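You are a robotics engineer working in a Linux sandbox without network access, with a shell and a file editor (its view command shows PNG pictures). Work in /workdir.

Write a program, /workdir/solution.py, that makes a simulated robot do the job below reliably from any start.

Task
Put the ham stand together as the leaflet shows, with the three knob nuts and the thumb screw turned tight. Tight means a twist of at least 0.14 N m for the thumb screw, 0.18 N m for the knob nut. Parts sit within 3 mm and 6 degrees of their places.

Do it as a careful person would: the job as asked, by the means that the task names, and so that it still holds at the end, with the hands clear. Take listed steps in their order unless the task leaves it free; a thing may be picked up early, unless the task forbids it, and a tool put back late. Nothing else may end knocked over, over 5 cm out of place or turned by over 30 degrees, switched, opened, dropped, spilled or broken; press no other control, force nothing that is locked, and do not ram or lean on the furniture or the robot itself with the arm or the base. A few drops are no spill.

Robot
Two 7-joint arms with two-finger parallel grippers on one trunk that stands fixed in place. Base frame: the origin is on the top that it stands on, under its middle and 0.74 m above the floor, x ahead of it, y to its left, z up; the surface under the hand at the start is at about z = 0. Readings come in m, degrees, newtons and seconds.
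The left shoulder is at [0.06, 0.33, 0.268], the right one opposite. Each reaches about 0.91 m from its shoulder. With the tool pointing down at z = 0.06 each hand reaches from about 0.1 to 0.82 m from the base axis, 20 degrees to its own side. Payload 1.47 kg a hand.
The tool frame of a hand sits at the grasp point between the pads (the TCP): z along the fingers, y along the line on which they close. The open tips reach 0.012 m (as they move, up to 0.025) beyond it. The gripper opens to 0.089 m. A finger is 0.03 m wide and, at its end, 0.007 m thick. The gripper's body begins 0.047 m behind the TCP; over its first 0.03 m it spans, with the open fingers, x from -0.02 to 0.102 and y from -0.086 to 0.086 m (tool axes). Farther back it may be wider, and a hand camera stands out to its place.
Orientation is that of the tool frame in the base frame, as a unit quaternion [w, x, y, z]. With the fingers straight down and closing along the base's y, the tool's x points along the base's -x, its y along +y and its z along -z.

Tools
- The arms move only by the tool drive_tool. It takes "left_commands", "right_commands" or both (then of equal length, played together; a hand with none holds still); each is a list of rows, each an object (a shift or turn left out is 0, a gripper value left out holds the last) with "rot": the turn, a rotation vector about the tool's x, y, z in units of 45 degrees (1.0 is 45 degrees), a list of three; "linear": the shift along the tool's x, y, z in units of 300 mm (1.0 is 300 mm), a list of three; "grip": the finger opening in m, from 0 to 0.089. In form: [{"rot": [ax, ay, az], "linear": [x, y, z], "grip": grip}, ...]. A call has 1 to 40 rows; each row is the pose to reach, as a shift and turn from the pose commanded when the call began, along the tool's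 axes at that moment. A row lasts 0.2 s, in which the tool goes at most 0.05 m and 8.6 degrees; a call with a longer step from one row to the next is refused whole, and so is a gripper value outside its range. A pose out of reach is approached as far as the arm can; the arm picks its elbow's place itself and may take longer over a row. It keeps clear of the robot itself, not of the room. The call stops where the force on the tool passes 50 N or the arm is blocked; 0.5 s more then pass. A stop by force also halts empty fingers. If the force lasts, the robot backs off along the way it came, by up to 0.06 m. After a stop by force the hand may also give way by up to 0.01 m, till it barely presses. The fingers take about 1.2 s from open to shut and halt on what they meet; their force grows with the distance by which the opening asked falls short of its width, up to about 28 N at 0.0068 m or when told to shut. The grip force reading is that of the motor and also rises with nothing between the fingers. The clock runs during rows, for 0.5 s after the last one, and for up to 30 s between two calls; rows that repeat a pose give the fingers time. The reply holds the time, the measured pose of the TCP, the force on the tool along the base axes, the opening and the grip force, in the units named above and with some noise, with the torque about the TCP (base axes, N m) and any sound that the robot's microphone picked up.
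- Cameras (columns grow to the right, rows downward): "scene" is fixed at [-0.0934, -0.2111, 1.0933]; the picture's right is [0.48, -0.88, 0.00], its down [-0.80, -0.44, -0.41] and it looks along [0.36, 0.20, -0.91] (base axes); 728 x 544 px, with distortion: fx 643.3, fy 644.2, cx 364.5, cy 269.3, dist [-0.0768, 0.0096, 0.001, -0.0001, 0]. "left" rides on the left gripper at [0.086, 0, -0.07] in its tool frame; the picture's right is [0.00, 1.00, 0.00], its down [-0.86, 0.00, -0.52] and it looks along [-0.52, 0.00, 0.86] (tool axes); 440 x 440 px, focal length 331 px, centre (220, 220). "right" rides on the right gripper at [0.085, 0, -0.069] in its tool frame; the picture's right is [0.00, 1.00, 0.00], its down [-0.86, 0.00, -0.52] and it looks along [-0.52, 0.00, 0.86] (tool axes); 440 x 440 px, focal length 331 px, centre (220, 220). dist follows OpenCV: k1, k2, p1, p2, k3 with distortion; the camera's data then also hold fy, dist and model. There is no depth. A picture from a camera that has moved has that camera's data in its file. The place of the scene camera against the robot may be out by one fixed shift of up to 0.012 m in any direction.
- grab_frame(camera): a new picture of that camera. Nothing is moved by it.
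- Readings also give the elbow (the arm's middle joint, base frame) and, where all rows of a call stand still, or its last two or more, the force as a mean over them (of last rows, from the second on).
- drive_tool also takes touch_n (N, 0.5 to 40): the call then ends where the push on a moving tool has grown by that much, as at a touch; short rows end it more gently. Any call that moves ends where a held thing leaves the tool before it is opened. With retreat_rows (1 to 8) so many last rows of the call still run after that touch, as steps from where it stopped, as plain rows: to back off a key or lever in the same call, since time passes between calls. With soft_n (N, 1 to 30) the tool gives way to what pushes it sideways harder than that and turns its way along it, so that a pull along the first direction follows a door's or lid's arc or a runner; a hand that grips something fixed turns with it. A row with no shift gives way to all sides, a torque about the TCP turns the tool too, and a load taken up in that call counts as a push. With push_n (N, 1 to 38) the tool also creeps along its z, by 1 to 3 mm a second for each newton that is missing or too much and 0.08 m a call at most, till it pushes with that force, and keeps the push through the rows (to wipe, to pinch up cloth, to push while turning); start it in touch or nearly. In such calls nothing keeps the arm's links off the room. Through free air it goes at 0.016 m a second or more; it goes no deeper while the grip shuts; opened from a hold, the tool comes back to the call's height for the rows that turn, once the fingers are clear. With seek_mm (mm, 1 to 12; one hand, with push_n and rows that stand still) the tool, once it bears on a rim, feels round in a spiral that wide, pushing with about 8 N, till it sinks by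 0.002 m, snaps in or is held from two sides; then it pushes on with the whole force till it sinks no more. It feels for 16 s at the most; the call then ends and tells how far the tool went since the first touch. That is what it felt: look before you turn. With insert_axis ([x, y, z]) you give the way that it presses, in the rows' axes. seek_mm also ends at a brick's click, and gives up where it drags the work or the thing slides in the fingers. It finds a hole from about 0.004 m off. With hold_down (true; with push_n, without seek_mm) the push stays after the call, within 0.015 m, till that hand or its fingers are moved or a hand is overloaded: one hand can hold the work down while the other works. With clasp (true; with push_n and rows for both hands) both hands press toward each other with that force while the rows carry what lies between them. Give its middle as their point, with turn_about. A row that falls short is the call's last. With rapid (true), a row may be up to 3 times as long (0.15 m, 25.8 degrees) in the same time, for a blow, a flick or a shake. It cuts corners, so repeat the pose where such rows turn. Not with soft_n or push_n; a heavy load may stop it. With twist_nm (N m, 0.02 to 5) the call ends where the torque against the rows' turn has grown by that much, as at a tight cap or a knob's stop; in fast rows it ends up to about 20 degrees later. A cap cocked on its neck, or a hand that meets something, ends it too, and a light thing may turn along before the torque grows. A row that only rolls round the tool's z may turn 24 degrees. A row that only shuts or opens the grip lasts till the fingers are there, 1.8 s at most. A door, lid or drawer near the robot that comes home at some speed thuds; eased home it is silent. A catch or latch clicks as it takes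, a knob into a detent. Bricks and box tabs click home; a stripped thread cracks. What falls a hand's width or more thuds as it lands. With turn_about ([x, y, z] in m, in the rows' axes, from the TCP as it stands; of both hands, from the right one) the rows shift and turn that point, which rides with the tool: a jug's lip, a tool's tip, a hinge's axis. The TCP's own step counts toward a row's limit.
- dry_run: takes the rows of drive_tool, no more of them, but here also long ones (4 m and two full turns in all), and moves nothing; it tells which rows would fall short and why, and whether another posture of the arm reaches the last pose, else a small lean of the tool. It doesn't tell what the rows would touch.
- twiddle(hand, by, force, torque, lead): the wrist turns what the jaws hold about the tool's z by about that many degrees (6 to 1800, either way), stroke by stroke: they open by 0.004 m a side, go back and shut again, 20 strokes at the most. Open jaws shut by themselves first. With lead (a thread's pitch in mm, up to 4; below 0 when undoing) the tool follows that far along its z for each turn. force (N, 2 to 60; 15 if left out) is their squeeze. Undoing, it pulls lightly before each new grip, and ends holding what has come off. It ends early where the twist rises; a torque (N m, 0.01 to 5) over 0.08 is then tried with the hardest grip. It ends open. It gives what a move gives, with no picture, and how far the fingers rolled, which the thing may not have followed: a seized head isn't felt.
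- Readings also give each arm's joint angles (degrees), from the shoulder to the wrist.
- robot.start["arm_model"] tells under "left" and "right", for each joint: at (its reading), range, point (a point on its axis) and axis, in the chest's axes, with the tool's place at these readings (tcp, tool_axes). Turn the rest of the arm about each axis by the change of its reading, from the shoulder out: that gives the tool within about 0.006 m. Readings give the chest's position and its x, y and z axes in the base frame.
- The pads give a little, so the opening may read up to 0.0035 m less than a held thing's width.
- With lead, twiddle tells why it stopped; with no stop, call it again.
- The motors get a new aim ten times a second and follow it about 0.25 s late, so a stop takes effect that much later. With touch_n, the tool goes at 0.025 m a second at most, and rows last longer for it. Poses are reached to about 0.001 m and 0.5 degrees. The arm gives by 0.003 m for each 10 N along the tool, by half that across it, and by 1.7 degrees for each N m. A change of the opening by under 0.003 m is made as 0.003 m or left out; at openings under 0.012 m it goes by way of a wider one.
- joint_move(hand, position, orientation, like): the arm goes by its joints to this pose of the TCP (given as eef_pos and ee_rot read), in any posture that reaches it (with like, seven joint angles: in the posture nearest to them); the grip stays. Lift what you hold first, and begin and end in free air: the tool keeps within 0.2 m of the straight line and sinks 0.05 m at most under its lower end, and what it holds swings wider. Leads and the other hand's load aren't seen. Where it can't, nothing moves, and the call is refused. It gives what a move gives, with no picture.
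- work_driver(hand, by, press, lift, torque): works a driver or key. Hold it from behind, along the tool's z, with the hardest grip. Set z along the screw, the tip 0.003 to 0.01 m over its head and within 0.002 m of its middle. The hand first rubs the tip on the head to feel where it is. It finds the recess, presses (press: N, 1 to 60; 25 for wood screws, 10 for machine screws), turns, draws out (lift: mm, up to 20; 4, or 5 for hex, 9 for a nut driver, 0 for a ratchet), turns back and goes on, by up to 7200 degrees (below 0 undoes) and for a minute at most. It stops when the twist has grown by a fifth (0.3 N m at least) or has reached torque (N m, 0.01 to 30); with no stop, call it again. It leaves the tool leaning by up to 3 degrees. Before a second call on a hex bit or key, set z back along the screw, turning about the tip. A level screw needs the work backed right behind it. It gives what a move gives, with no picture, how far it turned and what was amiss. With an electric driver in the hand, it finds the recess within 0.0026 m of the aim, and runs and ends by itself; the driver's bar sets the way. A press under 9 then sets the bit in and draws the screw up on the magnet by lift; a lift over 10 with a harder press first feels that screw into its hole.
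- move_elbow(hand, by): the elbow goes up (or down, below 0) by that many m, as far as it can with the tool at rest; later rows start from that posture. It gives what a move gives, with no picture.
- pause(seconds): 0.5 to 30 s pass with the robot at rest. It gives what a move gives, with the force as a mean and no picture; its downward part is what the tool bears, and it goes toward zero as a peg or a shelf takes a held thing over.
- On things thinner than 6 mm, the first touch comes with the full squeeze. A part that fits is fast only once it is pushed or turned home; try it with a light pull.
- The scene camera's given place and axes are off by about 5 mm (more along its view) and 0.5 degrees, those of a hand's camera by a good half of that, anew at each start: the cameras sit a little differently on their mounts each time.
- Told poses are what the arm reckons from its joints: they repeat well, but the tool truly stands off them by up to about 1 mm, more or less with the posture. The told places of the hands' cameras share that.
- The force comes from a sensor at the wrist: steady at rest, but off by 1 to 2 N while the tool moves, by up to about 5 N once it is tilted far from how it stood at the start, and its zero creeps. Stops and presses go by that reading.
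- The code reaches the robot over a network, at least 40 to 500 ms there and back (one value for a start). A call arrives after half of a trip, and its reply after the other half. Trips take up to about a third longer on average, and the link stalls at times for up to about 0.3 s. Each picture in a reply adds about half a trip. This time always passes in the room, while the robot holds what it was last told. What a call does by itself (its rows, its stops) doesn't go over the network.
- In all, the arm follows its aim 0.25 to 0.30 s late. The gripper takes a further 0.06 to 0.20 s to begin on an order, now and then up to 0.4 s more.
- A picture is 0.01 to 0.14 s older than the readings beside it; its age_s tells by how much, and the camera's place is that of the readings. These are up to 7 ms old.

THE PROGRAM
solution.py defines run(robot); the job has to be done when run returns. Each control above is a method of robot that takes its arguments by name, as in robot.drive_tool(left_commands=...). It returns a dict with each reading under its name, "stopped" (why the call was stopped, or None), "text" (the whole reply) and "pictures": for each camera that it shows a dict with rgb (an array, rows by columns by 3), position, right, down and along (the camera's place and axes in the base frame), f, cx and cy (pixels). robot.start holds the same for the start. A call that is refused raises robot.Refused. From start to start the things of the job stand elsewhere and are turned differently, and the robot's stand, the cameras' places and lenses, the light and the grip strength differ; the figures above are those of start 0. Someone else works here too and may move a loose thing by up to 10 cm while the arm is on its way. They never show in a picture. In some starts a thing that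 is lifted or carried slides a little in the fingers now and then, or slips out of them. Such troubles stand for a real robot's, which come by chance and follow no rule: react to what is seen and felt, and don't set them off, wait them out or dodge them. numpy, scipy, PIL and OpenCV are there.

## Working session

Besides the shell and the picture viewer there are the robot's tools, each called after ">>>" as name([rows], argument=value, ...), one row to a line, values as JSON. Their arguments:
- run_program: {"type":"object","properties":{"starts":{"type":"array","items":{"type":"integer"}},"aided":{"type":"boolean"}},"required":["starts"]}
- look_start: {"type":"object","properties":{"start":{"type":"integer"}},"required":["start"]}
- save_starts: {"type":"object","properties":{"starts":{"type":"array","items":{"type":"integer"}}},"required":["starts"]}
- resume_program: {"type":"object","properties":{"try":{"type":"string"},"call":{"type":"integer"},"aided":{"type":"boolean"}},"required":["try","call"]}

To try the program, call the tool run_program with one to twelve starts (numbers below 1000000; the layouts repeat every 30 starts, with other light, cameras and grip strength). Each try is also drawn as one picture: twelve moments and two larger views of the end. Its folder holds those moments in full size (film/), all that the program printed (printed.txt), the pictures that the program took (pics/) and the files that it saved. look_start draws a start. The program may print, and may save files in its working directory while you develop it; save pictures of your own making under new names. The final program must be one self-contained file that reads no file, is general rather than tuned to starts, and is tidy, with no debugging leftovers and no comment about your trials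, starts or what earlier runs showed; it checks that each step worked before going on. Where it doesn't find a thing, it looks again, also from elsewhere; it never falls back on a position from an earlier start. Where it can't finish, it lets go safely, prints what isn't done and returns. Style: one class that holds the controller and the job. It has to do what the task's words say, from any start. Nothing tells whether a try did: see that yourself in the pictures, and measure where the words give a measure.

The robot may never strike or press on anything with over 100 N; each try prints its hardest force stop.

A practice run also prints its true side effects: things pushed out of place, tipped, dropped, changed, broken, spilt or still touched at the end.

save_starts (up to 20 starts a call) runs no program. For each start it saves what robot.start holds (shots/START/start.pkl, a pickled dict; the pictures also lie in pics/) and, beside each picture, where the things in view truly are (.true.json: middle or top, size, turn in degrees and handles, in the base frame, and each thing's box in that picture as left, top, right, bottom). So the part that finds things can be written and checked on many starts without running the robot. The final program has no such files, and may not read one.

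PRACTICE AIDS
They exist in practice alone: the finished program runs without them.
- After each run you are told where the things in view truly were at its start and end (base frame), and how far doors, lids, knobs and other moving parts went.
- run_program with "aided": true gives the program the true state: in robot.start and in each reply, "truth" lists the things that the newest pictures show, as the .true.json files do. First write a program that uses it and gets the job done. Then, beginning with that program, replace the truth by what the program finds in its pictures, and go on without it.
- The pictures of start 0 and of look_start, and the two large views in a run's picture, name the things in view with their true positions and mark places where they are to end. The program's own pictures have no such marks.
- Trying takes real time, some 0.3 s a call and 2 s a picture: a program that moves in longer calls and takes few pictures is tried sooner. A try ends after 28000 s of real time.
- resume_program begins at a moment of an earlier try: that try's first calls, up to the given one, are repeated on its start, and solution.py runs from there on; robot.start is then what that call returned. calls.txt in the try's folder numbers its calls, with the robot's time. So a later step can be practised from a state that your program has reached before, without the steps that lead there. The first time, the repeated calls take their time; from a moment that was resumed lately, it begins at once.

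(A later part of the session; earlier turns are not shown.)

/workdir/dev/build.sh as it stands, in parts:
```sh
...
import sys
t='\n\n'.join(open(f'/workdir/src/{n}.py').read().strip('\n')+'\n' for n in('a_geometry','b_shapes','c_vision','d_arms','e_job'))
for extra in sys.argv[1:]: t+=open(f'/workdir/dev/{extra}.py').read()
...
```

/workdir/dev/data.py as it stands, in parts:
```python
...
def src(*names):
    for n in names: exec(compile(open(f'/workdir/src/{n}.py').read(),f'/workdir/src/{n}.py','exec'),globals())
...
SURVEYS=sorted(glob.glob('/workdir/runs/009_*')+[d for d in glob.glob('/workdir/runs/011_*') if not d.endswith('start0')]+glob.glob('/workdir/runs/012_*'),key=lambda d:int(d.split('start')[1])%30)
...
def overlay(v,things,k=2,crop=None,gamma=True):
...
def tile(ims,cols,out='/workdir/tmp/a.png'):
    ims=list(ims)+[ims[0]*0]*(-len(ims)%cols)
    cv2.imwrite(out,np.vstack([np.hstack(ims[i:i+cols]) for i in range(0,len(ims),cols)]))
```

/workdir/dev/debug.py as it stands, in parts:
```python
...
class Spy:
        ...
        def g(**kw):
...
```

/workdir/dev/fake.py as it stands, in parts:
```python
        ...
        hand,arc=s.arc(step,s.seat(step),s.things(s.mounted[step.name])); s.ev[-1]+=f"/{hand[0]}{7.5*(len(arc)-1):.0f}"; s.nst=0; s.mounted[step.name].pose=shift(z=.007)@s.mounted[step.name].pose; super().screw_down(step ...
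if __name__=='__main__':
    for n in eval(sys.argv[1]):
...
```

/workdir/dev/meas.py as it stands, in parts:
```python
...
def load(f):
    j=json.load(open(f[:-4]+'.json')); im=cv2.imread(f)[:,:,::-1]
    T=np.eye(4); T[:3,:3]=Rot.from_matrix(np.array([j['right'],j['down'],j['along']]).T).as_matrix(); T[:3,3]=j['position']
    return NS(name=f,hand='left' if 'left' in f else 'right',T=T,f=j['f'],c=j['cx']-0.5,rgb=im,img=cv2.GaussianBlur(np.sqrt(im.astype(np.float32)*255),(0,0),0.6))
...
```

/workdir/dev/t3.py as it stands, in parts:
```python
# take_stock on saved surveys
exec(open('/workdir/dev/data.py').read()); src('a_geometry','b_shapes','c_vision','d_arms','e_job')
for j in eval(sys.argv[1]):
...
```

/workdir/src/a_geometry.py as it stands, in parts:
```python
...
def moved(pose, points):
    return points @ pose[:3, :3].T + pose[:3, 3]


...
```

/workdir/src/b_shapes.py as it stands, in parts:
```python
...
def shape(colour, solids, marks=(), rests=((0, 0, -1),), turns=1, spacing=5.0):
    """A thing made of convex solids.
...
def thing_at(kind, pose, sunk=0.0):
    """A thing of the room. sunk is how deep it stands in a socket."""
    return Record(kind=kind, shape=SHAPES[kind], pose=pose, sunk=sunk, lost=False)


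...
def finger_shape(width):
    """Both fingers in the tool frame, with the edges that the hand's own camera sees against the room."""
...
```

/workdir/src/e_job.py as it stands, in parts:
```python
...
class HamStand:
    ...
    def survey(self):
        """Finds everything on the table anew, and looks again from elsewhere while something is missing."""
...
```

>>> run_program(starts=[17,19,6,2], aided=true)

```text
start 17: the program ran to its end; ended at 188 s after 105 calls; force stops 0; side effects: none; picture: runs/013_start17/film.png
truly, at the start (base frame, m): ham stand board middle [0.295, -0.05, 0.029], turned -90.0 degrees; column middle [0.393, 0.226, 0.043], turned 133.0 degrees; square arm middle [0.255, 0.325, 0.067], turned -90.0 degrees; hoop middle [0.34, 0.325, 0.063], turned -90.0 degrees; cradle block middle [0.244, -0.333, 0.01], turned -141.0 degrees; swivel cradle middle [0.363, -0.493, 0.031], turned -168.0 degrees; drip dish middle [0.44, -0.268, 0.012], turned -174.0 degrees; knob nut middle [0.138, 0.175, 0.01], turned -52.0 degrees; knob nut middle [0.145, -0.072, 0.01], turned -8.0 degrees; knob nut middle [0.614, -0.271, 0.01], turned 89.0 degrees; thumb screw middle [0.287, -0.571, 0.019], turned -7.0 degrees; leaflet middle [0.589, 0.057, 0.133], turned -92.0 degrees
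truly, at the end (base frame, m): ham stand board middle [0.295, -0.05, 0.029], turned -90.0 degrees; column middle [0.296, 0.086, 0.069], turned 90.0 degrees; square arm middle [0.255, 0.325, 0.067], turned -90.0 degrees; hoop middle [0.34, 0.325, 0.063], turned -90.0 degrees; cradle block middle [0.244, -0.333, 0.01], turned -141.0 degrees; swivel cradle middle [0.363, -0.493, 0.031], turned -168.0 degrees; drip dish middle [0.44, -0.268, 0.012], turned -174.0 degrees; knob nut middle [0.138, 0.175, 0.01], turned -52.0 degrees; knob nut middle [0.137, -0.072, 0.01], turned -21.0 degrees; knob nut middle [0.257, 0.072, 0.047], turned 85.0 degrees; thumb screw middle [0.287, -0.571, 0.019], turned -7.0 degrees
column: the column slipped out of the fingers
column: the right hand fell short of a pose: out of reach
column: the column is not where it was
first knob nut: the first knob nut does not sit right
first knob nut: the right hand fell short of a pose: out of reach
first knob nut: the right hand fell short of a pose: out of reach
first knob nut: the right hand fell short of a pose: out of reach
first knob nut: the nut slipped out of the fingers
first knob nut: the left hand fell short of a pose: out of reach
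first knob nut: the left hand fell short of a pose: out of reach
first knob nut: the left hand fell short of a pose: out of reach
Not done: first knob nut, second knob nut, cradle block, third knob nut, swivel cradle, square arm, hoop, thumb screw, drip dish

start 19: the program ran to its end; ended at 353 s after 203 calls; force stops 0; side effects: none; picture: runs/013_start19/film.png
truly, at the start (base frame, m): ham stand board middle [0.333, -0.042, 0.029], turned -89.0 degrees; column middle [0.331, 0.202, 0.043], turned 99.0 degrees; square arm middle [0.255, 0.325, 0.067], turned -90.0 degrees; hoop middle [0.34, 0.325, 0.063], turned -90.0 degrees; cradle block middle [0.154, -0.512, 0.01], turned -165.0 degrees; swivel cradle middle [0.334, -0.328, 0.031], turned 30.0 degrees; drip dish middle [0.464, -0.296, 0.012], turned 96.0 degrees; knob nut middle [0.213, -0.218, 0.01], turned -97.0 degrees; knob nut middle [0.465, 0.149, 0.01], turned -176.0 degrees; thumb screw middle [0.123, -0.21, 0.019], turned 71.0 degrees; leaflet middle [0.639, -0.021, 0.133], turned -90.0 degrees
truly, at the end (base frame, m): ham stand board middle [0.333, -0.042, 0.029], turned -89.0 degrees; column middle [0.333, 0.093, 0.069], turned 91.0 degrees; square arm middle [0.255, 0.325, 0.067], turned -90.0 degrees; hoop middle [0.34, 0.325, 0.063], turned -90.0 degrees; cradle block middle [0.154, -0.512, 0.01], turned -165.0 degrees; swivel cradle middle [0.334, -0.328, 0.031], turned 30.0 degrees; drip dish middle [0.464, -0.296, 0.012], turned 96.0 degrees; knob nut middle [0.548, 0.344, 0.01], turned -150.0 degrees; knob nut middle [0.383, -0.004, 0.036], turned -90.0 degrees; knob nut middle [0.303, 0.069, 0.049], turned -75.0 degrees; thumb screw middle [0.123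, -0.21, 0.019], turned 71.0 degrees
first knob nut: the nut slipped out of the fingers
first knob nut: the first knob nut does not sit right
first knob nut: the left hand fell short of a pose: out of reach
first knob nut: the left hand fell short of a pose: out of reach
first knob nut: the left hand fell short of a pose: out of reach
first knob nut: the left hand fell short of a pose: out of reach
first knob nut: the first knob nut does not sit right
Not done: first knob nut, second knob nut, cradle block, third knob nut, swivel cradle, square arm, hoop, thumb screw, drip dish

start 6: the program ran to its end; ended at 272 s after 113 calls; force stops 0; side effects: none; picture: runs/013_start6/film.png
truly, at the start (base frame, m): ham stand board middle [0.261, 0.279, 0.029], turned -91.0 degrees; column middle [0.439, 0.484, 0.043], turned -1.0 degrees; square arm middle [0.255, 0.625, 0.067], turned -90.0 degrees; hoop middle [0.34, 0.625, 0.063], turned -90.0 degrees; cradle block middle [0.41, -0.031, 0.01], turned -28.0 degrees; swivel cradle middle [0.06, 0.128, 0.031], turned -29.0 degrees; drip dish middle [0.117, -0.099, 0.012], turned 155.0 degrees; knob nut middle [0.412, 0.337, 0.01], turned -25.0 degrees; knob nut middle [0.397, 0.175, 0.01], turned -29.0 degrees; knob nut middle [0.404, 0.101, 0.01], turned 69.0 degrees; thumb screw middle [0.231, -0.053, 0.019], turned -178.0 degrees; leaflet middle [0.641, 0.297, 0.133], turned -89.0 degrees
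truly, at the end (base frame, m): ham stand board middle [0.259, 0.219, 0.029], turned -91.0 degrees; column middle [0.26, 0.355, 0.069], turned -91.0 degrees; square arm middle [0.255, 0.625, 0.067], turned -90.0 degrees; hoop middle [0.34, 0.625, 0.063], turned -90.0 degrees; cradle block middle [0.41, -0.031, 0.01], turned -28.0 degrees; swivel cradle middle [0.06, 0.128, 0.031], turned -29.0 degrees; drip dish middle [0.117, -0.099, 0.012], turned 155.0 degrees; knob nut middle [0.412, 0.337, 0.01], turned -25.0 degrees; knob nut middle [0.43, 0.223, 0.01], turned -28.0 degrees; knob nut middle [0.219, 0.349, 0.047], turned 82.0 degrees; thumb screw middle [0.231, -0.053, 0.019], turned -178.0 degrees
column: the right hand fell short of a pose: out of reach
column: the column does not sit right
first knob nut: the first knob nut does not sit right
first knob nut: the right hand fell short of a pose: out of reach
first knob nut: the nut is not where it was
first knob nut: the right hand fell short of a pose: out of reach
first knob nut: the right hand fell short of a pose: out of reach
first knob nut: the right hand fell short of a pose: out of reach
first knob nut: the right hand fell short of a pose: out of reach
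first knob nut: the right hand fell short of a pose: out of reach
Not done: first knob nut, second knob nut, cradle block, third knob nut, swivel cradle, square arm, hoop, thumb screw, drip dish

start 2: the program ran to its end; ended at 228 s after 118 calls; force stops 0; side effects: none; picture: runs/013_start2/film.png
truly, at the start (base frame, m): ham stand board middle [0.287, 0.057, 0.029], turned -88.0 degrees; column middle [0.508, 0.342, 0.043], turned 90.0 degrees; square arm middle [0.255, 0.425, 0.067], turned -90.0 degrees; hoop middle [0.34, 0.425, 0.063], turned -90.0 degrees; cradle block middle [0.282, -0.214, 0.01], turned 1.0 degrees; swivel cradle middle [0.484, -0.354, 0.022], turned -25.0 degrees; drip dish middle [0.45, -0.124, 0.012], turned 154.0 degrees; knob nut middle [0.432, 0.408, 0.01], turned 38.0 degrees; knob nut middle [0.439, 0.228, 0.01], turned 121.0 degrees; thumb screw middle [0.163, -0.204, 0.019], turned -138.0 degrees; leaflet middle [0.644, -0.024, 0.133], turned -88.0 degrees
truly, at the end (base frame, m): ham stand board middle [0.287, 0.053, 0.029], turned -88.0 degrees; column middle [0.284, 0.187, 0.069], turned 92.0 degrees; square arm middle [0.255, 0.425, 0.067], turned -90.0 degrees; hoop middle [0.34, 0.425, 0.063], turned -90.0 degrees; cradle block middle [0.282, -0.214, 0.01], turned 1.0 degrees; swivel cradle middle [0.484, -0.354, 0.022], turned -25.0 degrees; knob nut middle [0.432, 0.408, 0.01], turned 38.0 degrees; knob nut middle [0.236, 0.172, 0.047], turned 47.0 degrees; knob nut middle [0.096, -0.069, 0.01], turned 51.0 degrees; thumb screw middle [0.163, -0.204, 0.019], turned -138.0 degrees
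first knob nut: the first knob nut does not sit right
first knob nut: the nut is not where it was
first knob nut: the right hand fell short of a pose: out of reach
first knob nut: the nut is not where it was
first knob nut: the right hand fell short of a pose: out of reach
first knob nut: the right hand fell short of a pose: out of reach
first knob nut: the nut is not where it was
first knob nut: the right hand fell short of a pose: out of reach
Not done: first knob nut, second knob nut, cradle block, third knob nut, swivel cradle, square arm, hoop, thumb screw, drip dish
```

```bash
cd /workdir; sed -n '18,125p' runs/013_start17/dbg.txt | cut -c1-230
```

```text
18 25s drive travel r 7  [392.5, -175.0, 452.8] y25.0 F [0.4, 0.1, -0.7] T [0.0, 0.01, 0.01] w 0.0888 0.1 j3 20.9  
19 26s move_ travel r 0  [392.5, -174.9, 452.5] y24.9 F [0.3, 0.2, -0.6] T [-0.01, 0.0, -0.01] w 0.0888 0.1 j3 17.8  {'right hand out of reach, approached as far as the arm can': 'row 1'}
20 pic right
21 28s drive travel r 7  [243.3, -11.4, 451.6] y60.1 F [0.4, 0.0, -0.5] T [0.03, 0.04, 0.03] w 0.0888 0.1 j3 25.9  
22 29s move_ travel r 0  [243.4, -11.9, 451.8] y60.0 F [0.3, -0.2, -0.7] T [0.08, 0.01, 0.01] w 0.0888 0.1 j3 15.6  {'right hand out of reach, approached as far as the arm can': 'row 1'}
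23 pic right
STOCK True cpu 8.6
    leaflet [587.7, 56.7, 0.5] -92 0.75 err [-1.5, -0.3, -1.3] yaw-0 tilt 0/0
    tray [319.6, -435.4, 0.0] -0 0.79 
    rack [304.3, 324.5, 0.0] -0 0.59 
    board [294.5, -50.2, 0.0] -90 0.65 err [-0.5, -0.2, 0.0] yaw0 tilt 0/0
    arm [253.9, 324.6, 4.2] 90 0.80 err [-0.7, -0.4, -0.3] yaw-0 tilt 0/0
    hoop [338.8, 324.0, 4.9] 90 0.77 err [-1.0, -0.5, -1.1] yaw0 tilt 1/0
    column [392.1, 225.6, 0.0] 133 0.78 err [-0.9, -0.4, -0.5] yaw0 tilt 0/0
    block [243.4, -333.4, 0.0] -141 0.80 err [-0.6, -0.4, 0.0] yaw-0 tilt 0/0
    dish [439.7, -267.9, 0.0] 6 0.77 err [-0.3, 0.1, 0.0] yaw0 tilt 0/0
    cradle [362.6, -492.7, 0.0] 12 0.87 err [-0.4, 0.3, -0.5] yaw0 tilt 0/0
    screw [287.0, -571.1, 0.0] 50 0.80 err [-0.0, -0.1, 0.0] yaw-3 tilt 0/0
    nut [613.8, -271.3, 0.0] 24 0.76 err [-0.2, -0.3, -0.5] yaw-5 tilt 0/0
    nut [143.7, -72.0, 0.0] 48 0.75 err [-1.3, 0.0, -0.5] yaw-4 tilt 0/0
    nut [137.0, 174.9, 0.0] 7 0.74 err [-1.0, -0.1, -0.5] yaw-1 tilt 0/0
== STEP column after call 23
-- grasp column right lean 0 > 0 w 0.03
24 41s drive travel<grasp r 13  [392.8, 225.5, 162.2] y43.4 F [0.0, 0.2, -0.1] T [-0.02, 0.01, 0.0] w 0.046 0.1 j3 25.6  
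25 42s move_ travel<grasp r 0  [392.5, 225.5, 162.4] y43.4 F [0.2, 0.0, -0.2] T [0.0, 0.02, 0.01] w 0.046 0.1 j3 10.4  {'right hand out of reach, approached as far as the arm can': 'row 1'}
26 pic right
   fit 0 column  0.71/0.72 L1027 [1.3, 0.5, -0.2] 0.2d err [0.4, 0.1, -0.7] yaw0 tilt 0/0
27 44s drive move<grasp r 3  [393.8, 225.8, 116.3] y43.1 F [-0.2, 0.2, -0.1] T [-0.02, -0.02, 0.01] w 0.046 0.1 j3 10.2  
28 pic right
   fit 1 column  0.71/0.72 L1139 [-0.1, -0.3, -0.6] 0.2d err [0.3, -0.2, -1.4] yaw-0 tilt 0/0
29 45s drive move<grasp r 2  [393.4, 225.5, 116.3] y43.0 F [0.1, 0.2, 0.0] T [-0.02, 0.02, 0.01] w 0.046 0.0 j3 10.1  
30 48s drive feel<grasp r 9 {'touch_n': 6} [393.1, 226.0, 80.4] y43.0 F [0.1, 0.1, -0.1] T [-0.01, 0.02, 0.01] w 0.046 0.0 j3 9.8  
31 49s drive fingers<grasp r 1  [393.1, 226.0, 80.3] y43.0 F [0.06, 0.15, 0.08] T [0.15, -0.04, 0.02] w 0.03 27.8 j3 9.8  
32 51s drive move<pick r 5  [393.0, 226.2, 130.7] y43.0 F [0.0, 0.0, -1.8] T [0.0, 0.01, 0.01] w 0.03 28.0 j3 10.3  
33 52s drive travel<set_in r 7  [330.4, 138.9, 170.1] y14.5 F [-0.3, 0.3, 0.1] T [-0.04, -0.05, 0.01] w 0.0188 0.1 j3 7.5 stopped in row 5 (right hand): the held thing left the tool 
!! TROUBLE the column slipped out of the fingers
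== STEP column after call 33
34 56s drive travel r 12  [445.7, -61.1, 326.1] y-60.0 F [-0.1, 0.2, -0.1] T [-0.03, -0.01, -0.01] w 0.0888 0.1 j3 -5.5  
35 pic right
36 61s drive travel r 22  [219.8, 177.9, 327.9] y107.0 F [0.0, 0.2, 0.0] T [-0.02, 0.01, 0.0] w 0.0888 0.0 j3 20.0  
37 62s drive travel r 8  [178.3, 196.8, 326.7] y128.3 F [0.3, 0.2, 0.0] T [-0.02, 0.03, 0.0] w 0.0888 0.1 j3 18.8  {'right hand out of reach, approached as far as the arm can': 'row 3 (row 3: the arm would meet the other arm; shor
!! TROUBLE the right hand fell short of a pose: out of reach
== STEP column after call 37
-- grasp column right lean 0 > 0 w 0.03
38 64s drive travel<grasp r 6  [330.9, 138.0, 250.5] y104.5 F [0.0, 0.2, 0.0] T [-0.03, -0.01, 0.0] w 0.0456 0.0 j3 10.9  
39 pic right
   fit 2 column  0.24/0.38 L1080 NONE
!! TROUBLE the column is not where it was
== STEP column after call 39
40 70s drive travel r 23  [445.2, -61.6, 325.1] y-60.3 F [0.1, 0.2, -0.2] T [-0.03, 0.01, 0.01] w 0.0888 0.0 j3 -3.9  
41 pic right
42 75s drive travel r 22  [305.5, 200.2, 328.8] y105.3 F [0.3, -0.1, -0.1] T [0.0, 0.03, 0.0] w 0.0888 0.2 j3 16.4  
43 76s drive travel r 3  [282.6, 219.5, 326.2] y120.0 F [0.2, 0.1, -0.1] T [0.0, 0.03, 0.01] w 0.0888 0.1 j3 19.2  
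44 pic right
-- grasp column right lean 0 > 0 w 0.03
45 79s drive travel<grasp r 6  [370.3, 195.3, 161.7] y110.9 F [0.0, 0.1, -0.1] T [-0.01, -0.01, 0.01] w 0.0464 0.0 j3 15.5  
46 pic right
   fit 3 column  0.82/0.83 L1076 [-0.2, -0.3, -0.7] 0.1d err [0.3, 0.3, -1.2] yaw-0 tilt 0/0
47 81s drive move<grasp r 3  [369.2, 195.4, 116.5] y110.4 F [0.0, 0.2, -0.1] T [-0.03, 0.02, 0.01] w 0.0464 0.1 j3 15.0  
48 pic right
   fit 4 column  0.75/0.75 L1320 [0.4, -0.3, -0.4] 0.1d err [0.6, 0.0, -1.7] yaw-0 tilt 0/0
49 82s drive move<grasp r 2  [369.4, 195.4, 116.0] y110.4 F [-0.1, 0.3, 0.0] T [-0.04, 0.0, 0.0] w 0.0464 0.0 j3 15.0  
50 84s drive feel<grasp r 9 {'touch_n': 6} [370.1, 195.2, 80.1] y110.4 F [0.0, 0.0, -0.1] T [0.0, -0.01, 0.01] w 0.0464 0.1 j3 14.6  
51 86s drive fingers<grasp r 1  [370.2, 195.1, 80.2] y110.9 F [-0.04, 0.21, 0.05] T [0.02, -0.06, 0.02] w 0.03 28.3 j3 14.7  
52 88s drive move<pick r 5  [370.2, 195.2, 130.3] y110.9 F [-0.1, 0.1, -2.2] T [-0.02, -0.01, 0.0] w 0.03 27.5 j3 15.7  
53 89s drive travel<set_in r 5  [293.3, 84.2, 173.8] y89.8 F [0.2, 0.2, -1.8] T [-0.03, 0.02, 0.0] w 0.03 27.7 j3 14.1  
54 pic right
   fit 5 column held 0.79/0.79 L1625 [-0.0, -0.6, -0.2] 0.4d err [0.2, -0.3, -1.3] yaw-0 tilt 0/0
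   fit 6 board  0.92/0.92 L876 [0.8, 0.1, 0.3] 0.1d err [0.3, -0.1, 0.3] yaw-0 tilt 0/0
55 91s drive move<set_in r 3  [295.6, 86.5, 132.7] y89.8 F [0.0, 0.2, -1.9] T [-0.03, 0.01, 0.0] w 0.03 27.8 j3 14.1  
56 pic right
   fit 7 column held 0.76/0.76 L1628 [0.1, 0.2, 0.1] 0.1d err [0.8, -0.0, -1.2] yaw-0 tilt 0/0
   fit 8 board  0.87/0.87 L1762 [-0.1, -0.2, -0.1] 0.1d err [0.3, -0.3, 0.2] yaw-0 tilt 0/0
57 93s drive move<set_in r 2  [295.3, 85.2, 128.6] y90.4 F [0.0, 0.2, -2.0] T [-0.03, 0.01, 0.02] w 0.03 27.5 j3 14.1  
   above [0.5, -0.4, 21.1]
58 95s drive feel<set_in r 9 {'touch_n': 6} [295.3, 85.1, 118.6] y89.9 F [-0.2, 0.4, -2.0] T [-0.05, -0.04, 0.01] w 0.03 27.9 j3 14.0  
   above [0.1, 0.3, 11.1]
59 96s drive feel<set_in r 3 {'touch_n': 6} [295.3, 85.1, 111.6] y90.2 F [-0.4, 0.1, -2.4] T [-0.03, -0.04, 0.01] w 0.03 27.9 j3 14.0  
   above [0.0, 0.2, 4.1]
60 98s drive feel<set_in r 8 {'touch_n': 6} [295.8, 85.8, 106.4] y90.2 F [-0.1, 0.3, -2.1] T [-0.05, -0.01, 0.01] w 0.03 27.4 j3 14.0 stopped in row 8 (right hand): the force on the tool changed by as much as was asked; the comman
   above [-0.7, 0.7, -1.1]
61 100s drive fingers<release r 1  [295.9, 85.9, 106.5] y90.2 F [-0.03, 0.24, -0.52] T [-0.04, 0.01, 0.01] w 0.0416 0.1 j3 14.0  
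62 101s drive move<release r 5  [295.4, 86.0, 186.6] y90.2 F [-0.1, 0.3, -0.2] T [-0.05, -0.01, 0.01] w 0.0416 0.1 j3 15.0  
63 pic right
   fit 9 column  0.83/0.82 L841 [-0.0, 0.1, -0.1] 0.2d err [-0.1, -0.6, -1.7] yaw0 tilt 0/0
   misfit column [-0.8, 0.5, -1.2] 0.2
== STEP first knob nut after call 63
-- grasp nut right lean 0 > 0 w 0.031
64 108s drive travel<grasp r 21  [614.7, -270.6, 109.7] y23.9 F [-0.2, 0.1, -0.2] T [-0.02, -0.03, 0.02] w 0.0468 0.0 j3 -11.1  
65 pic right
   fit 10 nut  0.59/0.64 L295 [1.7, 0.1, -0.1] 2.7d err [1.5, -0.2, -0.6] yaw-3 tilt 0/0
66 109s drive move<grasp r 3  [615.3, -271.8, 67.0] y26.2 F [0.0, 0.1, -0.2] T [-0.02, 0.01, 0.0] w 0.0468 0.0 j3 -9.7  
67 pic right
   fit 11 nut  0.61/0.64 L374 [0.2, 0.4, -0.1] 1.8d err [1.7, 0.2, -0.7] yaw-1 tilt 0/0
68 111s drive move<grasp r 2  [615.8, -270.0, 66.4] y27.7 F [-0.2, 0.2, 0.0] T [-0.04, -0.02, 0.0] w 0.0468 0.0 j3 -9.8  
69 113s drive feel<grasp r 8 {'touch_n': 6} [616.7, -270.7, 32.1] y28.2 F [-0.1, 0.0, -0.1] T [-0.01, -0.01, 0.02] w 0.0468 0.2 j3 -8.6  
70 114s drive fingers<grasp r 1  [616.8, -270.8, 32.1] y28.2 F [-0.1, 0.04, -0.06] T [-0.01, -0.02, 0.02] w 0.0312 27.9 j3 -8.7  
71 116s drive move<pick r 5  [615.8, -271.2, 82.1] y28.2 F [-0.2, 0.2, -0.3] T [-0.01, -0.02, 0.02] w 0.0312 28.3 j3 -9.3  
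72 121s drive travel<set_in r 24  [234.8, 83.9, 122.7] y15.2 F [-0.2, 0.1, -0.3] T [-0.01, -0.02, 0.0] w 0.0312 27.8 j3 20.2  
73 122s move_ travel<set_in r 0  [235.2, 84.1, 123.2] y15.2 F [-0.1, 0.0, -0.3] T [-0.01, -0.01, 0.0] w 0.0312 28.2 j3 20.2  {'right hand out of reach, approached as far as the arm can': 'row 1'}
74 pic right
   fit 12 nut held 0.46/0.65 L459 [-6.5, -1.8, -5.4] 1.6d err [-5.1, -1.1, -5.0] yaw-1 tilt 2/1
   fit 13 board  0.96/0.96 L776 [-0.3, 0.8, -0.1] 0.1d err [-0.0, 0.5, 0.1] yaw0 tilt 0/0
75 124s drive move<set_in r 3  [243.6, 87.9, 87.9] y14.9 F [0.0, 0.2, -0.2] T [-0.03, 0.01, 0.02] w 0.0312 28.1 j3 15.6  
76 pic right
   fit 14 nut held 0.76/0.78 L237 [0.1, 0.1, 0.1] 0.1d err [-5.6, -1.2, -5.0] yaw-1 tilt 0/2
   fit 15 board  0.93/0.93 L1291 [-0.0, -0.0, -0.2] 0.0d err [-0.1, 0.5, -0.1] yaw0 tilt 0/0
77 125s drive move<set_in r 2  [242.5, 87.8, 83.3] y14.5 F [-0.2, 0.0, -0.2] T [0.01, -0.03, 0.01] w 0.0312 27.6 j3 15.5  
```

```bash
cd /workdir; export OMP_NUM_THREADS=1 OPENBLAS_NUM_THREADS=1; cat > dev/fv.py <<'E'
# view logged fits: fv.py out-cols crop k  try:fit[:which] ...
exec(open('/workdir/dev/data.py').read()); src('a_geometry','b_shapes','c_vision','d_arms','e_job')
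@functools.lru_cache(None)
def logged(t):
    d=glob.glob(f'/workdir/runs/*{t}')[-1] if not t[0]=='0' else f'/workdir/runs/{t}'
    return (d,)+pickle.load(open(d+'/fits.pkl','rb'))
def load_view(t,n):
    d,V,F=logged(t); g=V[n]; rgb=cv2.imread(f"{d}/pics/{n:03d}_{g['hand']}.png")[:,:,::-1].copy()
    return Record(n=n,rgb=rgb,smooth=cv2.GaussianBlur(np.sqrt(rgb.astype(np.float32)*255),(0,0),.6),colours=None,camera=Record(error=g['error'],table=g['table']),told=g['told'],tool=g['tool'],focal=g['focal'],centre=g['centre'],width=g['width'],
        riders=[Record(shape=finger_shape(round(g['width'],4)),pose=g['tool'])]+[thing_at(k,p) for k,p in g['held']])
def load_fit(t,i):
    f=Record(**logged(t)[2][i]); f.V=[load_view(t,n) for n in f.views]; f.things=[thing_at(k,p) for k,p in f.others]; f.thing=thing_at(f.kind,f.prior)
    if f.pivot is not None: f.V[0].riders[1]=f.thing
    return f
def show(f,pose,crop,k,extra=(),at=None):
    v=f.V[-1]; t=thing_at(f.kind,f.prior if pose is None else pose); keep=v.riders
    if f.pivot is not None: v.riders=v.riders[:1]
    im=overlay(v,[] if pose is None else [t,*extra],k,(moved(t.pose,t.shape.middle) if at is None else at,crop)); v.riders=keep; return im
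if __name__=='__main__':
    cols,crop,k=map(int,sys.argv[1:4]); ims=[]
    for a in sys.argv[4:]:
        t,i,w=a.split(':'); f=load_fit(t,int(i))
        for c in w:
            im=show(f,{'p':f.prior,'n':f.near,'f':f.far,'r':None}[c],crop,k).copy(); cv2.putText(im,f'{t[4:]}:{i}{c}',(4,14),0,.45,(0,255,255)); ims.append(im)
    tile(ims,cols)
E
python3 dev/fv.py 4 140 3 013_start17:10:rn 013_start17:11:rn 013_start17:12:rpnf
```

```text
[ WARN:0@0.520] global loadsave.cpp:275 findDecoder imread_('/workdir/runs/013_start17/pics/065_right.png'): can't open/read file: check file path/integrity
Traceback (most recent call last):
  File "/workdir/dev/fv.py", line 22, in <module>
    t,i,w=a.split(':'); f=load_fit(t,int(i))
                          ~~~~~~~~^^^^^^^^^^
  File "/workdir/dev/fv.py", line 12, in load_fit
    f=Record(**logged(t)[2][i]); f.V=[load_view(t,n) for n in f.views]; f.things=[thing_at(k,p) for k,p in f.others]; f.thing=thing_at(f.kind,f.prior)
                                      ~~~~~~~~~^^^^^
  File "/workdir/dev/fv.py", line 8, in load_view
    d,V,F=logged(t); g=V[n]; rgb=cv2.imread(f"{d}/pics/{n:03d}_{g['hand']}.png")[:,:,::-1].copy()
                                 ~~~~~~~~~~~~~~~~~~~~~~~~~~~~~~~~~~~~~~~~~~~~~~~^^^^^^^^^^
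TypeError: 'NoneType' object is not subscriptable
```

View /workdir/tmp/a.png

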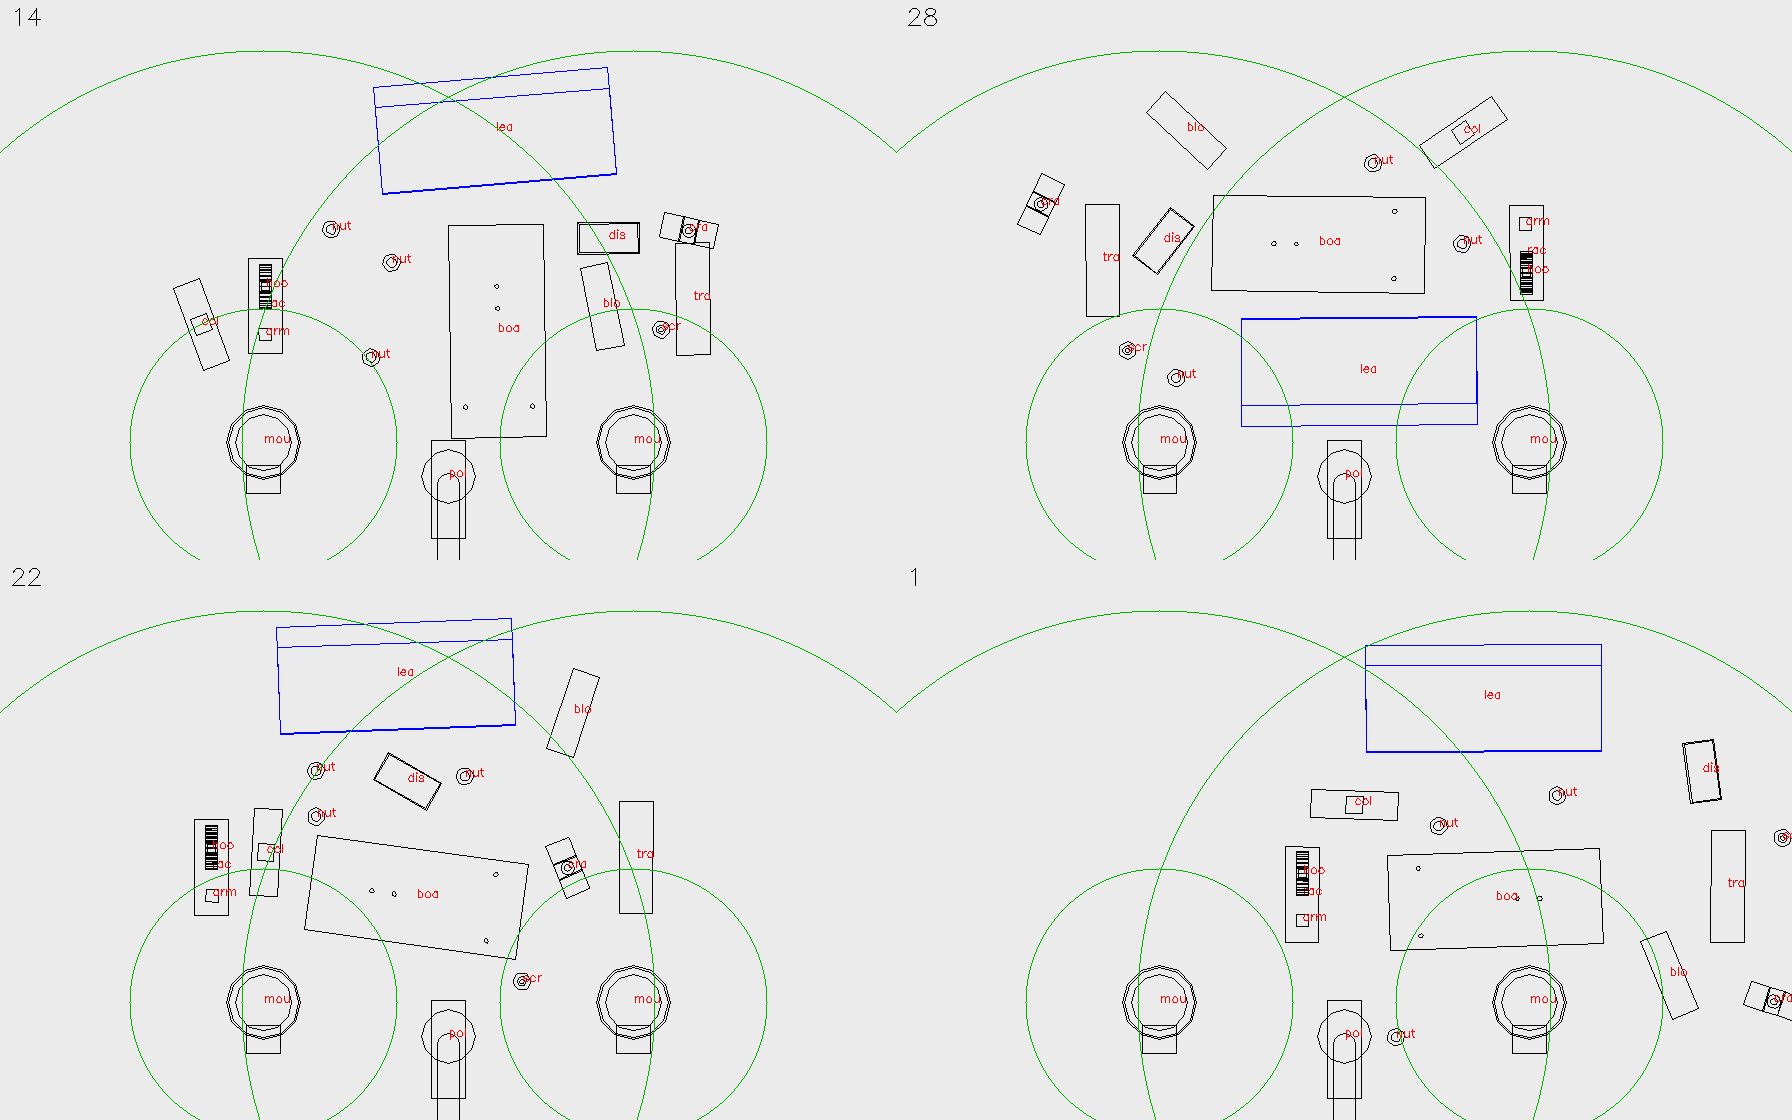

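```bash
cd /workdir; ls runs/013_start17 runs/013_start17/pics | tr '\n' ' '; grep -n "pic" runs/013_start17/dbg.txt | awk '{print $1,$3}' | tr '\n' ';'; grep grab runs/013_start17/calls.txt | tr '\n' ';' | cut -c1-300
```

```text
runs/013_start17: calls.txt dbg.txt film film.png fits.pkl pics printed.txt solution.py  runs/013_start17/pics: 000_left.json 000_left.png 000_right.json 000_right.png 000_scene.json 000_scene.png 005_left.json 005_left.png 007_left.json 007_left.png 010_left.json 010_left.png 013_left.json 013_left.png 018_right.json 018_right.png 020_right.json 020_right.png 024_right.json 024_right.png 027_right.json 027_right.png 031_right.json 031_right.png 033_right.json 033_right.png 042_right.json 042_right.png 047_right.json 047_right.png 050_right.json 050_right.png 054_right.json 054_right.png 056_right.json 056_right.png 059_right.json 059_right.png 066_right.json 066_right.png 069_right.json 069_right.png 077_right.json 077_right.png 081_right.json 081_right.png 083_right.json 083_right.png 092_right.json 092_right.png 094_right.json 094_right.png 102_right.json 102_right.png 114_left.json 114_left.png 116_left.json 116_left.png 124_left.json 124_left.png 4:4 left;6:6 left;8:8 left;11:11 left;15:15 right;17:17 right;20:20 right;23:23 right;43:26 right;46:28 right;51:32 drive;56:35 right;63:39 right;68:41 right;71:44 right;74:46 right;77:48 right;82:52 drive;84:54 right;88:56 right;101:63 right;107:65 right;110:67 right;115:71 drive;118:74 right;122:76 right;134:83 right;156:92 left;159:94 left;164:98 drive;169:101 left;4 9.1 s grab_frame;6 11.3 s grab_frame;8 13.4 s grab_frame;11 16.7 s grab_frame;15 20.5 s grab_frame;17 22.7 s grab_frame;20 25.9 s grab_frame;23 29.2 s grab_frame;26 42.5 s grab_frame;28 44.1 s grab_frame;35 55.7 s grab_frame;39 64.3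 s grab_frame;41 70.1 s grab_frame;44 76.6 s grab_frame;46 79.1 s 
```

```bash
cd /workdir; export OMP_NUM_THREADS=1 OPENBLAS_NUM_THREADS=1; python3 - <<'E'
s=open('dev/fv.py').read()
s=s.replace('''rgb=cv2.imread(f"{d}/pics/{n:03d}_{g['hand']}.png")''','''rgb=cv2.imread(picfile(d)[n])''')
s=s.replace("def load_view","""@functools.lru_cache(None)
def picfile(d):
    N=[int(l.split()[0]) for l in open(d+'/dbg.txt') if l.split()[1:2]==['pic']]; P=sorted([p for p in glob.glob(d+'/pics/*.png') if '/000_' not in p],key=lambda p:int(os.path.basename(p).split('_')[0]))
    return dict(zip(N,P[-len(N):]))
def load_view""")
open('dev/fv.py','w').write(s)
E
python3 dev/fv.py 4 120 3 013_start17:10:rn 013_start17:11:rn 013_start17:12:rpnf
```

```text
(no output)
```

View /workdir/tmp/a.png

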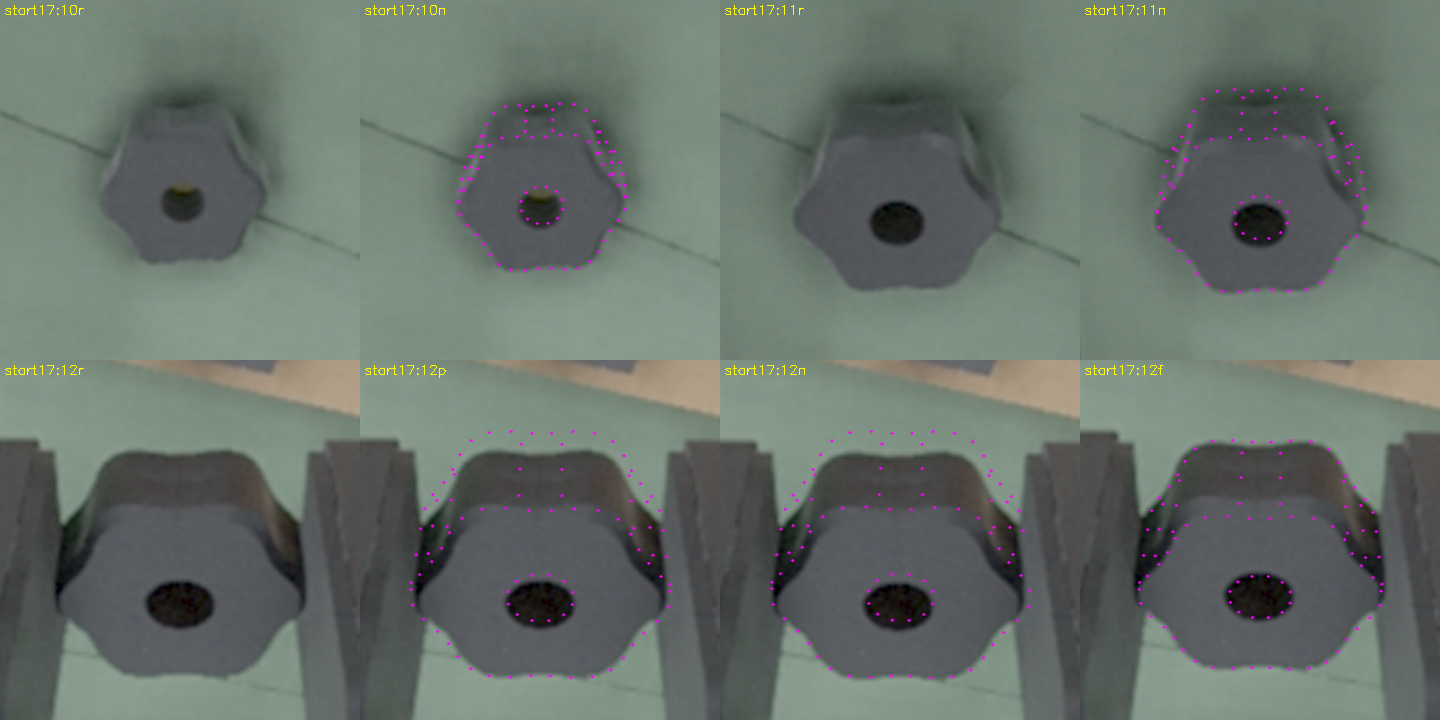

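```bash
cd /workdir; grep -h "out of reach" runs/013_*/dbg.txt | grep drive | sed 's/F \[.*j3/j3/; s/hand out of reach, approached as far as the arm can//' | cut -c1-260; sed -n '126,136p' runs/013_start17/dbg.txt | cut -c1-420; grep -B12 -A3 "column does not sit" runs/013_start6/dbg.txt | cut -c1-200
```

```text
37 62s drive travel r 8  [178.3, 196.8, 326.7] y128.3 j3 18.8  {'right ': 'row 3 (row 3: the arm would meet the other arm; short by 0.003 m and 1.0 degrees)'}
84 138s drive travel r 21  [185.4, 131.6, 273.8] y123.7 j3 20.9  {'right ': 'row 19 (row 19: the arm would meet the other arm; short by 0.009 m and 9.0 degrees)'}
85 141s drive travel<grasp r 9  [195.5, 127.0, 251.7] y133.3 j3 20.4  {'right ': 'row 2 (row 2: the arm would meet the other arm; short by 0.011 m and 4.0 degrees)'}
86 144s drive travel<grasp r 19  [196.9, 126.7, 249.7] y130.8 j3 20.3  {'right ': 'row 1 (row 1: the arm would meet the other arm; short by 0.004 m and 5.0 degrees)'}
102 175s drive travel l 22  [138.9, -149.1, 289.3] y-85.4 j3 61.3  {'left ': 'row 12 (row 12: the arm would meet the other arm; short by 0.016 m and 6.0 degrees)'}
103 178s drive travel<grasp l 6  [138.4, -148.0, 287.5] y-84.5 j3 61.2  {'left ': 'row 1 (row 1: the arm would meet the other arm; short by 0.027 m and 6.0 degrees)'}
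104 181s drive travel<grasp l 10  [139.4, -147.6, 286.4] y-84.5 j3 61.2  {'left ': 'row 1 (row 1: the arm would meet the other arm; short by 0.015 m and 7.0 degrees)'}
85 158s drive travel r 22  [156.9, 130.8, 290.0] y114.9 j3 28.5  {'right ': 'row 21 (row 21: the arm would meet the other arm; short by 0.011 m and 8.0 degrees)'}
86 159s drive travel r 10  [157.0, 130.7, 289.7] y114.9 j3 28.5  {'right ': 'row 1 (row 1: the arm would meet the other arm; short by 0.011 m and 8.0 degrees)'}
105 193s drive travel r 8  [194.8, 176.6, 288.6] y141.0 j3 40.3  {'right ': 'row 3 (row 3: the arm would meet the other arm; short by 0.011 m and 9.0 degrees)'}
106 196s drive travel<grasp r 6  [195.0, 176.5, 288.7] y140.8 j3 40.2  {'right ': 'row 1 (row 1: the arm would meet the other arm; short by 0.031 m and 7.0 degrees)'}
115 218s drive travel r 14  [87.0, 103.1, 301.6] y-159.3 j3 19.0  {'right ': 'row 3 (row 3: the arm would meet the other arm; short by 0.009 m and 4.0 degrees)'}
101 221s drive travel r 19  [174.3, 191.7, 320.8] y124.2 j3 81.1  {'right ': 'row 3 (row 3: the arm would meet the other arm; short by 0.005 m and 8.0 degrees)'}
107 234s drive travel r 15  [235.7, 186.3, 251.7] y160.3 j3 47.6  {'right ': 'row 12 (row 12: the arm would meet the other arm; short by 0.015 m and 5.0 degrees)'}
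108 237s drive travel<grasp r 20  [235.7, 186.4, 252.4] y160.4 j3 47.6  {'right ': 'row 1 (row 1: the arm would meet the other arm; short by 0.012 m and 8.0 degrees)'}
109 246s drive travel<grasp r 22  [235.7, 186.4, 252.4] y159.8 j3 47.5  {'right ': 'row 1 (row 1: the arm would meet the other arm; short by 0.006 m and 7.0 degrees)'}
110 254s drive travel<grasp r 4  [235.8, 186.4, 252.4] y159.7 j3 47.5  {'right ': 'row 1 (row 1: the arm would meet the other arm; short by 0.042 m and 7.0 degrees)'}
111 262s drive travel<grasp r 22  [235.8, 186.4, 252.4] y159.7 j3 47.5  {'right ': 'row 1 (row 1: the arm would meet the other arm; short by 0.006 m and 8.0 degrees)'}
   above [-0.4, -0.3, 15.2]
78 127s drive feel<set_in r 8 {'touch_n': 4} [243.1, 87.3, 75.3] y15.1 F [0.0, 0.1, -0.2] T [-0.03, 0.0, 0.01] w 0.0312 28.0 j3 15.4  
   above [0.3, 0.0, 7.2]
79 128s drive feel<set_in r 2 {'touch_n': 4} [243.3, 87.7, 74.8] y15.1 F [0.0, 0.2, 0.2] T [-0.04, -0.01, 0.01] w 0.0312 27.4 j3 15.5 stopped in row 2 (right hand): the force on the tool changed by as much as was asked; the commanded pose now lies on the row's line, as far along as the tool got 
   above [-0.1, 0.2, 6.7]
80 130s drive set_in r 6 {'push_n': 3} [243.7, 83.8, 74.8] y-15.2 F [0.2, -0.6, 4.2] T [-0.06, 0.02, 0.01] w 0.0312 28.0 j3 12.3  
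81 132s drive fingers<release r 1  [243.6, 83.5, 74.7] y-15.3 F [0.03, 0.21, -0.02] T [-0.05, 0.03, 0.01] w 0.0432 0.1 j3 12.3  
82 133s drive move<release r 5  [245.8, 82.7, 153.3] y-15.3 F [-0.1, 0.1, -0.2] T [-0.02, -0.01, 0.01] w 0.0432 0.1 j3 13.0  
83 pic right
   fit 16 nut  0.28/0.24 L259 NONE
   misfit first knob nut [-0.6, 0.6, 6.7] 0.2
   fit 8 board  0.93/0.93 L1369 [0.1, -0.1, -0.1] 0.1d err [-0.5, -0.4, -0.3] yaw0 tilt 0/0
51 113s drive move<set_in l 2  [265.8, 353.9, 126.8] y-0.9 F [-0.7, -0.1, -1.6] T [0.0, -0.12, -0.01] w 0.0301 27.8 j3 3.8  
   above [-0.3, 1.2, 19.9]
52 115s drive feel<set_in l 8 {'touch_n': 6} [265.4, 353.7, 123.2] y-0.5 F [-0.7, -0.2, -1.9] T [0.02, -0.11, -0.01] w 0.0301 27.9 j3 3.5 stopped in row 7 (left hand): the force on the tool changed by
   above [0.5, 0.3, 16.3]
53 123s drive set_in l 3 {'push_n': 10, 'seek_mm': 4} [262.1, 353.1, 105.6] y-0.4 F [-0.77, -0.21, 5.0] T [-0.01, -0.09, -0.01] w 0.0301 28.2 j3 3.6 stopped in row 3 (left hand): it sank and bears aga
   above [0.8, -2.6, -1.3]
54 124s drive fingers<release l 1  [262.7, 353.3, 105.9] y-0.4 F [-0.63, -0.05, -0.55] T [0.0, -0.09, 0.0] w 0.0415 0.0 j3 3.6  
55 127s drive move<release l 6  [282.6, 353.0, 183.3] y-0.4 F [-0.5, 0.1, 0.0] T [-0.03, -0.07, -0.01] w 0.0415 0.1 j3 3.2  
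56 pic left
   fit 9 column  0.83/0.84 L892 [0.4, -0.1, -0.4] 0.5d err [-3.0, -1.1, -2.7] yaw-0 tilt 0/0
   misfit column [0.8, -2.6, -1.6] 0.4
!! TROUBLE the column does not sit right
== STEP column after call 56
-- grasp column right lean 15 > 15 w 0.03
57 131s drive travel<park l 13  [215.2, 664.6, 450.9] y65.0 F [0.2, 0.1, -0.8] T [0.03, 0.01, 0.0] w 0.0415 0.0 j3 -15.6  
```

```bash
cd /workdir; export OMP_NUM_THREADS=1 OPENBLAS_NUM_THREADS=1; python3 - <<'E'
exec(open('/workdir/dev/fv.py').read().split("if __name__")[0])
print({t['name']:t['size'] for t in survey(SURVEYS[2])[2]})
for t in ('013_start17','013_start19','013_start6','013_start2'):
    F=logged(t)[2]; print(t,[(i,f['kind'][:3]+('H' if f['pivot'] is not None else '')) for i,f in enumerate(F) if f['kind']!='board'])
E
python3 dev/fv.py 3 440 1 013_start6:5:n 013_start6:7:n 013_start6:9:n 013_start17:1:n 013_start17:7:n 013_start17:9:n; grep -n "fit [3-9] col" runs/013_start6/dbg.txt
```

```text
{'ham stand board': [0.38, 0.17, 0.058], 'column': [0.05, 0.156, 0.085], 'square arm': [0.022, 0.022, 0.125], 'hoop': [0.022, 0.078, 0.114], 'cradle block': [0.15, 0.05, 0.02], 'swivel cradle': [0.044, 0.1, 0.061], 'drip dish': [0.056, 0.11, 0.024], 'knob nut': [0.031, 0.031, 0.019], 'thumb screw': [0.033, 0.033, 0.038], 'leaflet': [0.42, 0.193, 0.265]}
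013_start17 [(0, 'col'), (1, 'col'), (2, 'col'), (3, 'col'), (4, 'col'), (5, 'colH'), (7, 'colH'), (9, 'col'), (10, 'nut'), (11, 'nut'), (12, 'nutH'), (14, 'nutH'), (16, 'nut'), (17, 'nut'), (18, 'nut')]
013_start19 [(0, 'col'), (1, 'col'), (2, 'colH'), (4, 'colH'), (6, 'col'), (7, 'nut'), (8, 'nut'), (9, 'nut'), (10, 'nut'), (11, 'nutH'), (13, 'nutH'), (15, 'nut'), (16, 'nut'), (17, 'nut'), (18, 'nutH'), (20, 'nutH'), (22, 'nutH'), (24, 'nutH'), (26, 'nutH'), (27, 'nut'), (28, 'nut'), (29, 'nutH'), (31, 'nutH'), (33, 'nut')]
013_start6 [(3, 'col'), (4, 'col'), (5, 'colH'), (7, 'colH'), (9, 'col'), (10, 'col'), (11, 'col'), (12, 'colH'), (14, 'colH'), (16, 'col'), (17, 'nut'), (18, 'nut'), (19, 'nutH'), (21, 'nutH'), (23, 'nut'), (24, 'nut'), (25, 'nut')]
013_start2 [(0, 'col'), (1, 'col'), (2, 'colH'), (4, 'colH'), (6, 'col'), (7, 'nut'), (8, 'nut'), (9, 'nutH'), (11, 'nutH'), (13, 'nut'), (17, 'nut'), (18, 'nut'), (22, 'nut'), (23, 'nut')]
65:   fit 3 column  0.76/0.77 L988 [1.1, -0.8, -0.9] 0.1d err [1.1, -1.4, -1.4] yaw0 tilt 0/0
68:   fit 4 column  0.73/0.72 L1080 [-0.5, -0.1, -0.1] 0.4d err [0.6, -1.6, -1.5] yaw0 tilt 0/0
75:   fit 5 column held 0.81/0.81 L1286 [-1.8, -0.0, -0.2] 0.5d err [-3.1, -0.6, -1.4] yaw-1 tilt 1/1
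79:   fit 7 column held 0.79/0.78 L1287 [0.1, 0.0, 0.0] 0.1d err [-1.9, -0.8, -1.2] yaw-1 tilt 0/0
90:   fit 9 column  0.83/0.84 L892 [0.4, -0.1, -0.4] 0.5d err [-3.0, -1.1, -2.7] yaw-0 tilt 0/0
```

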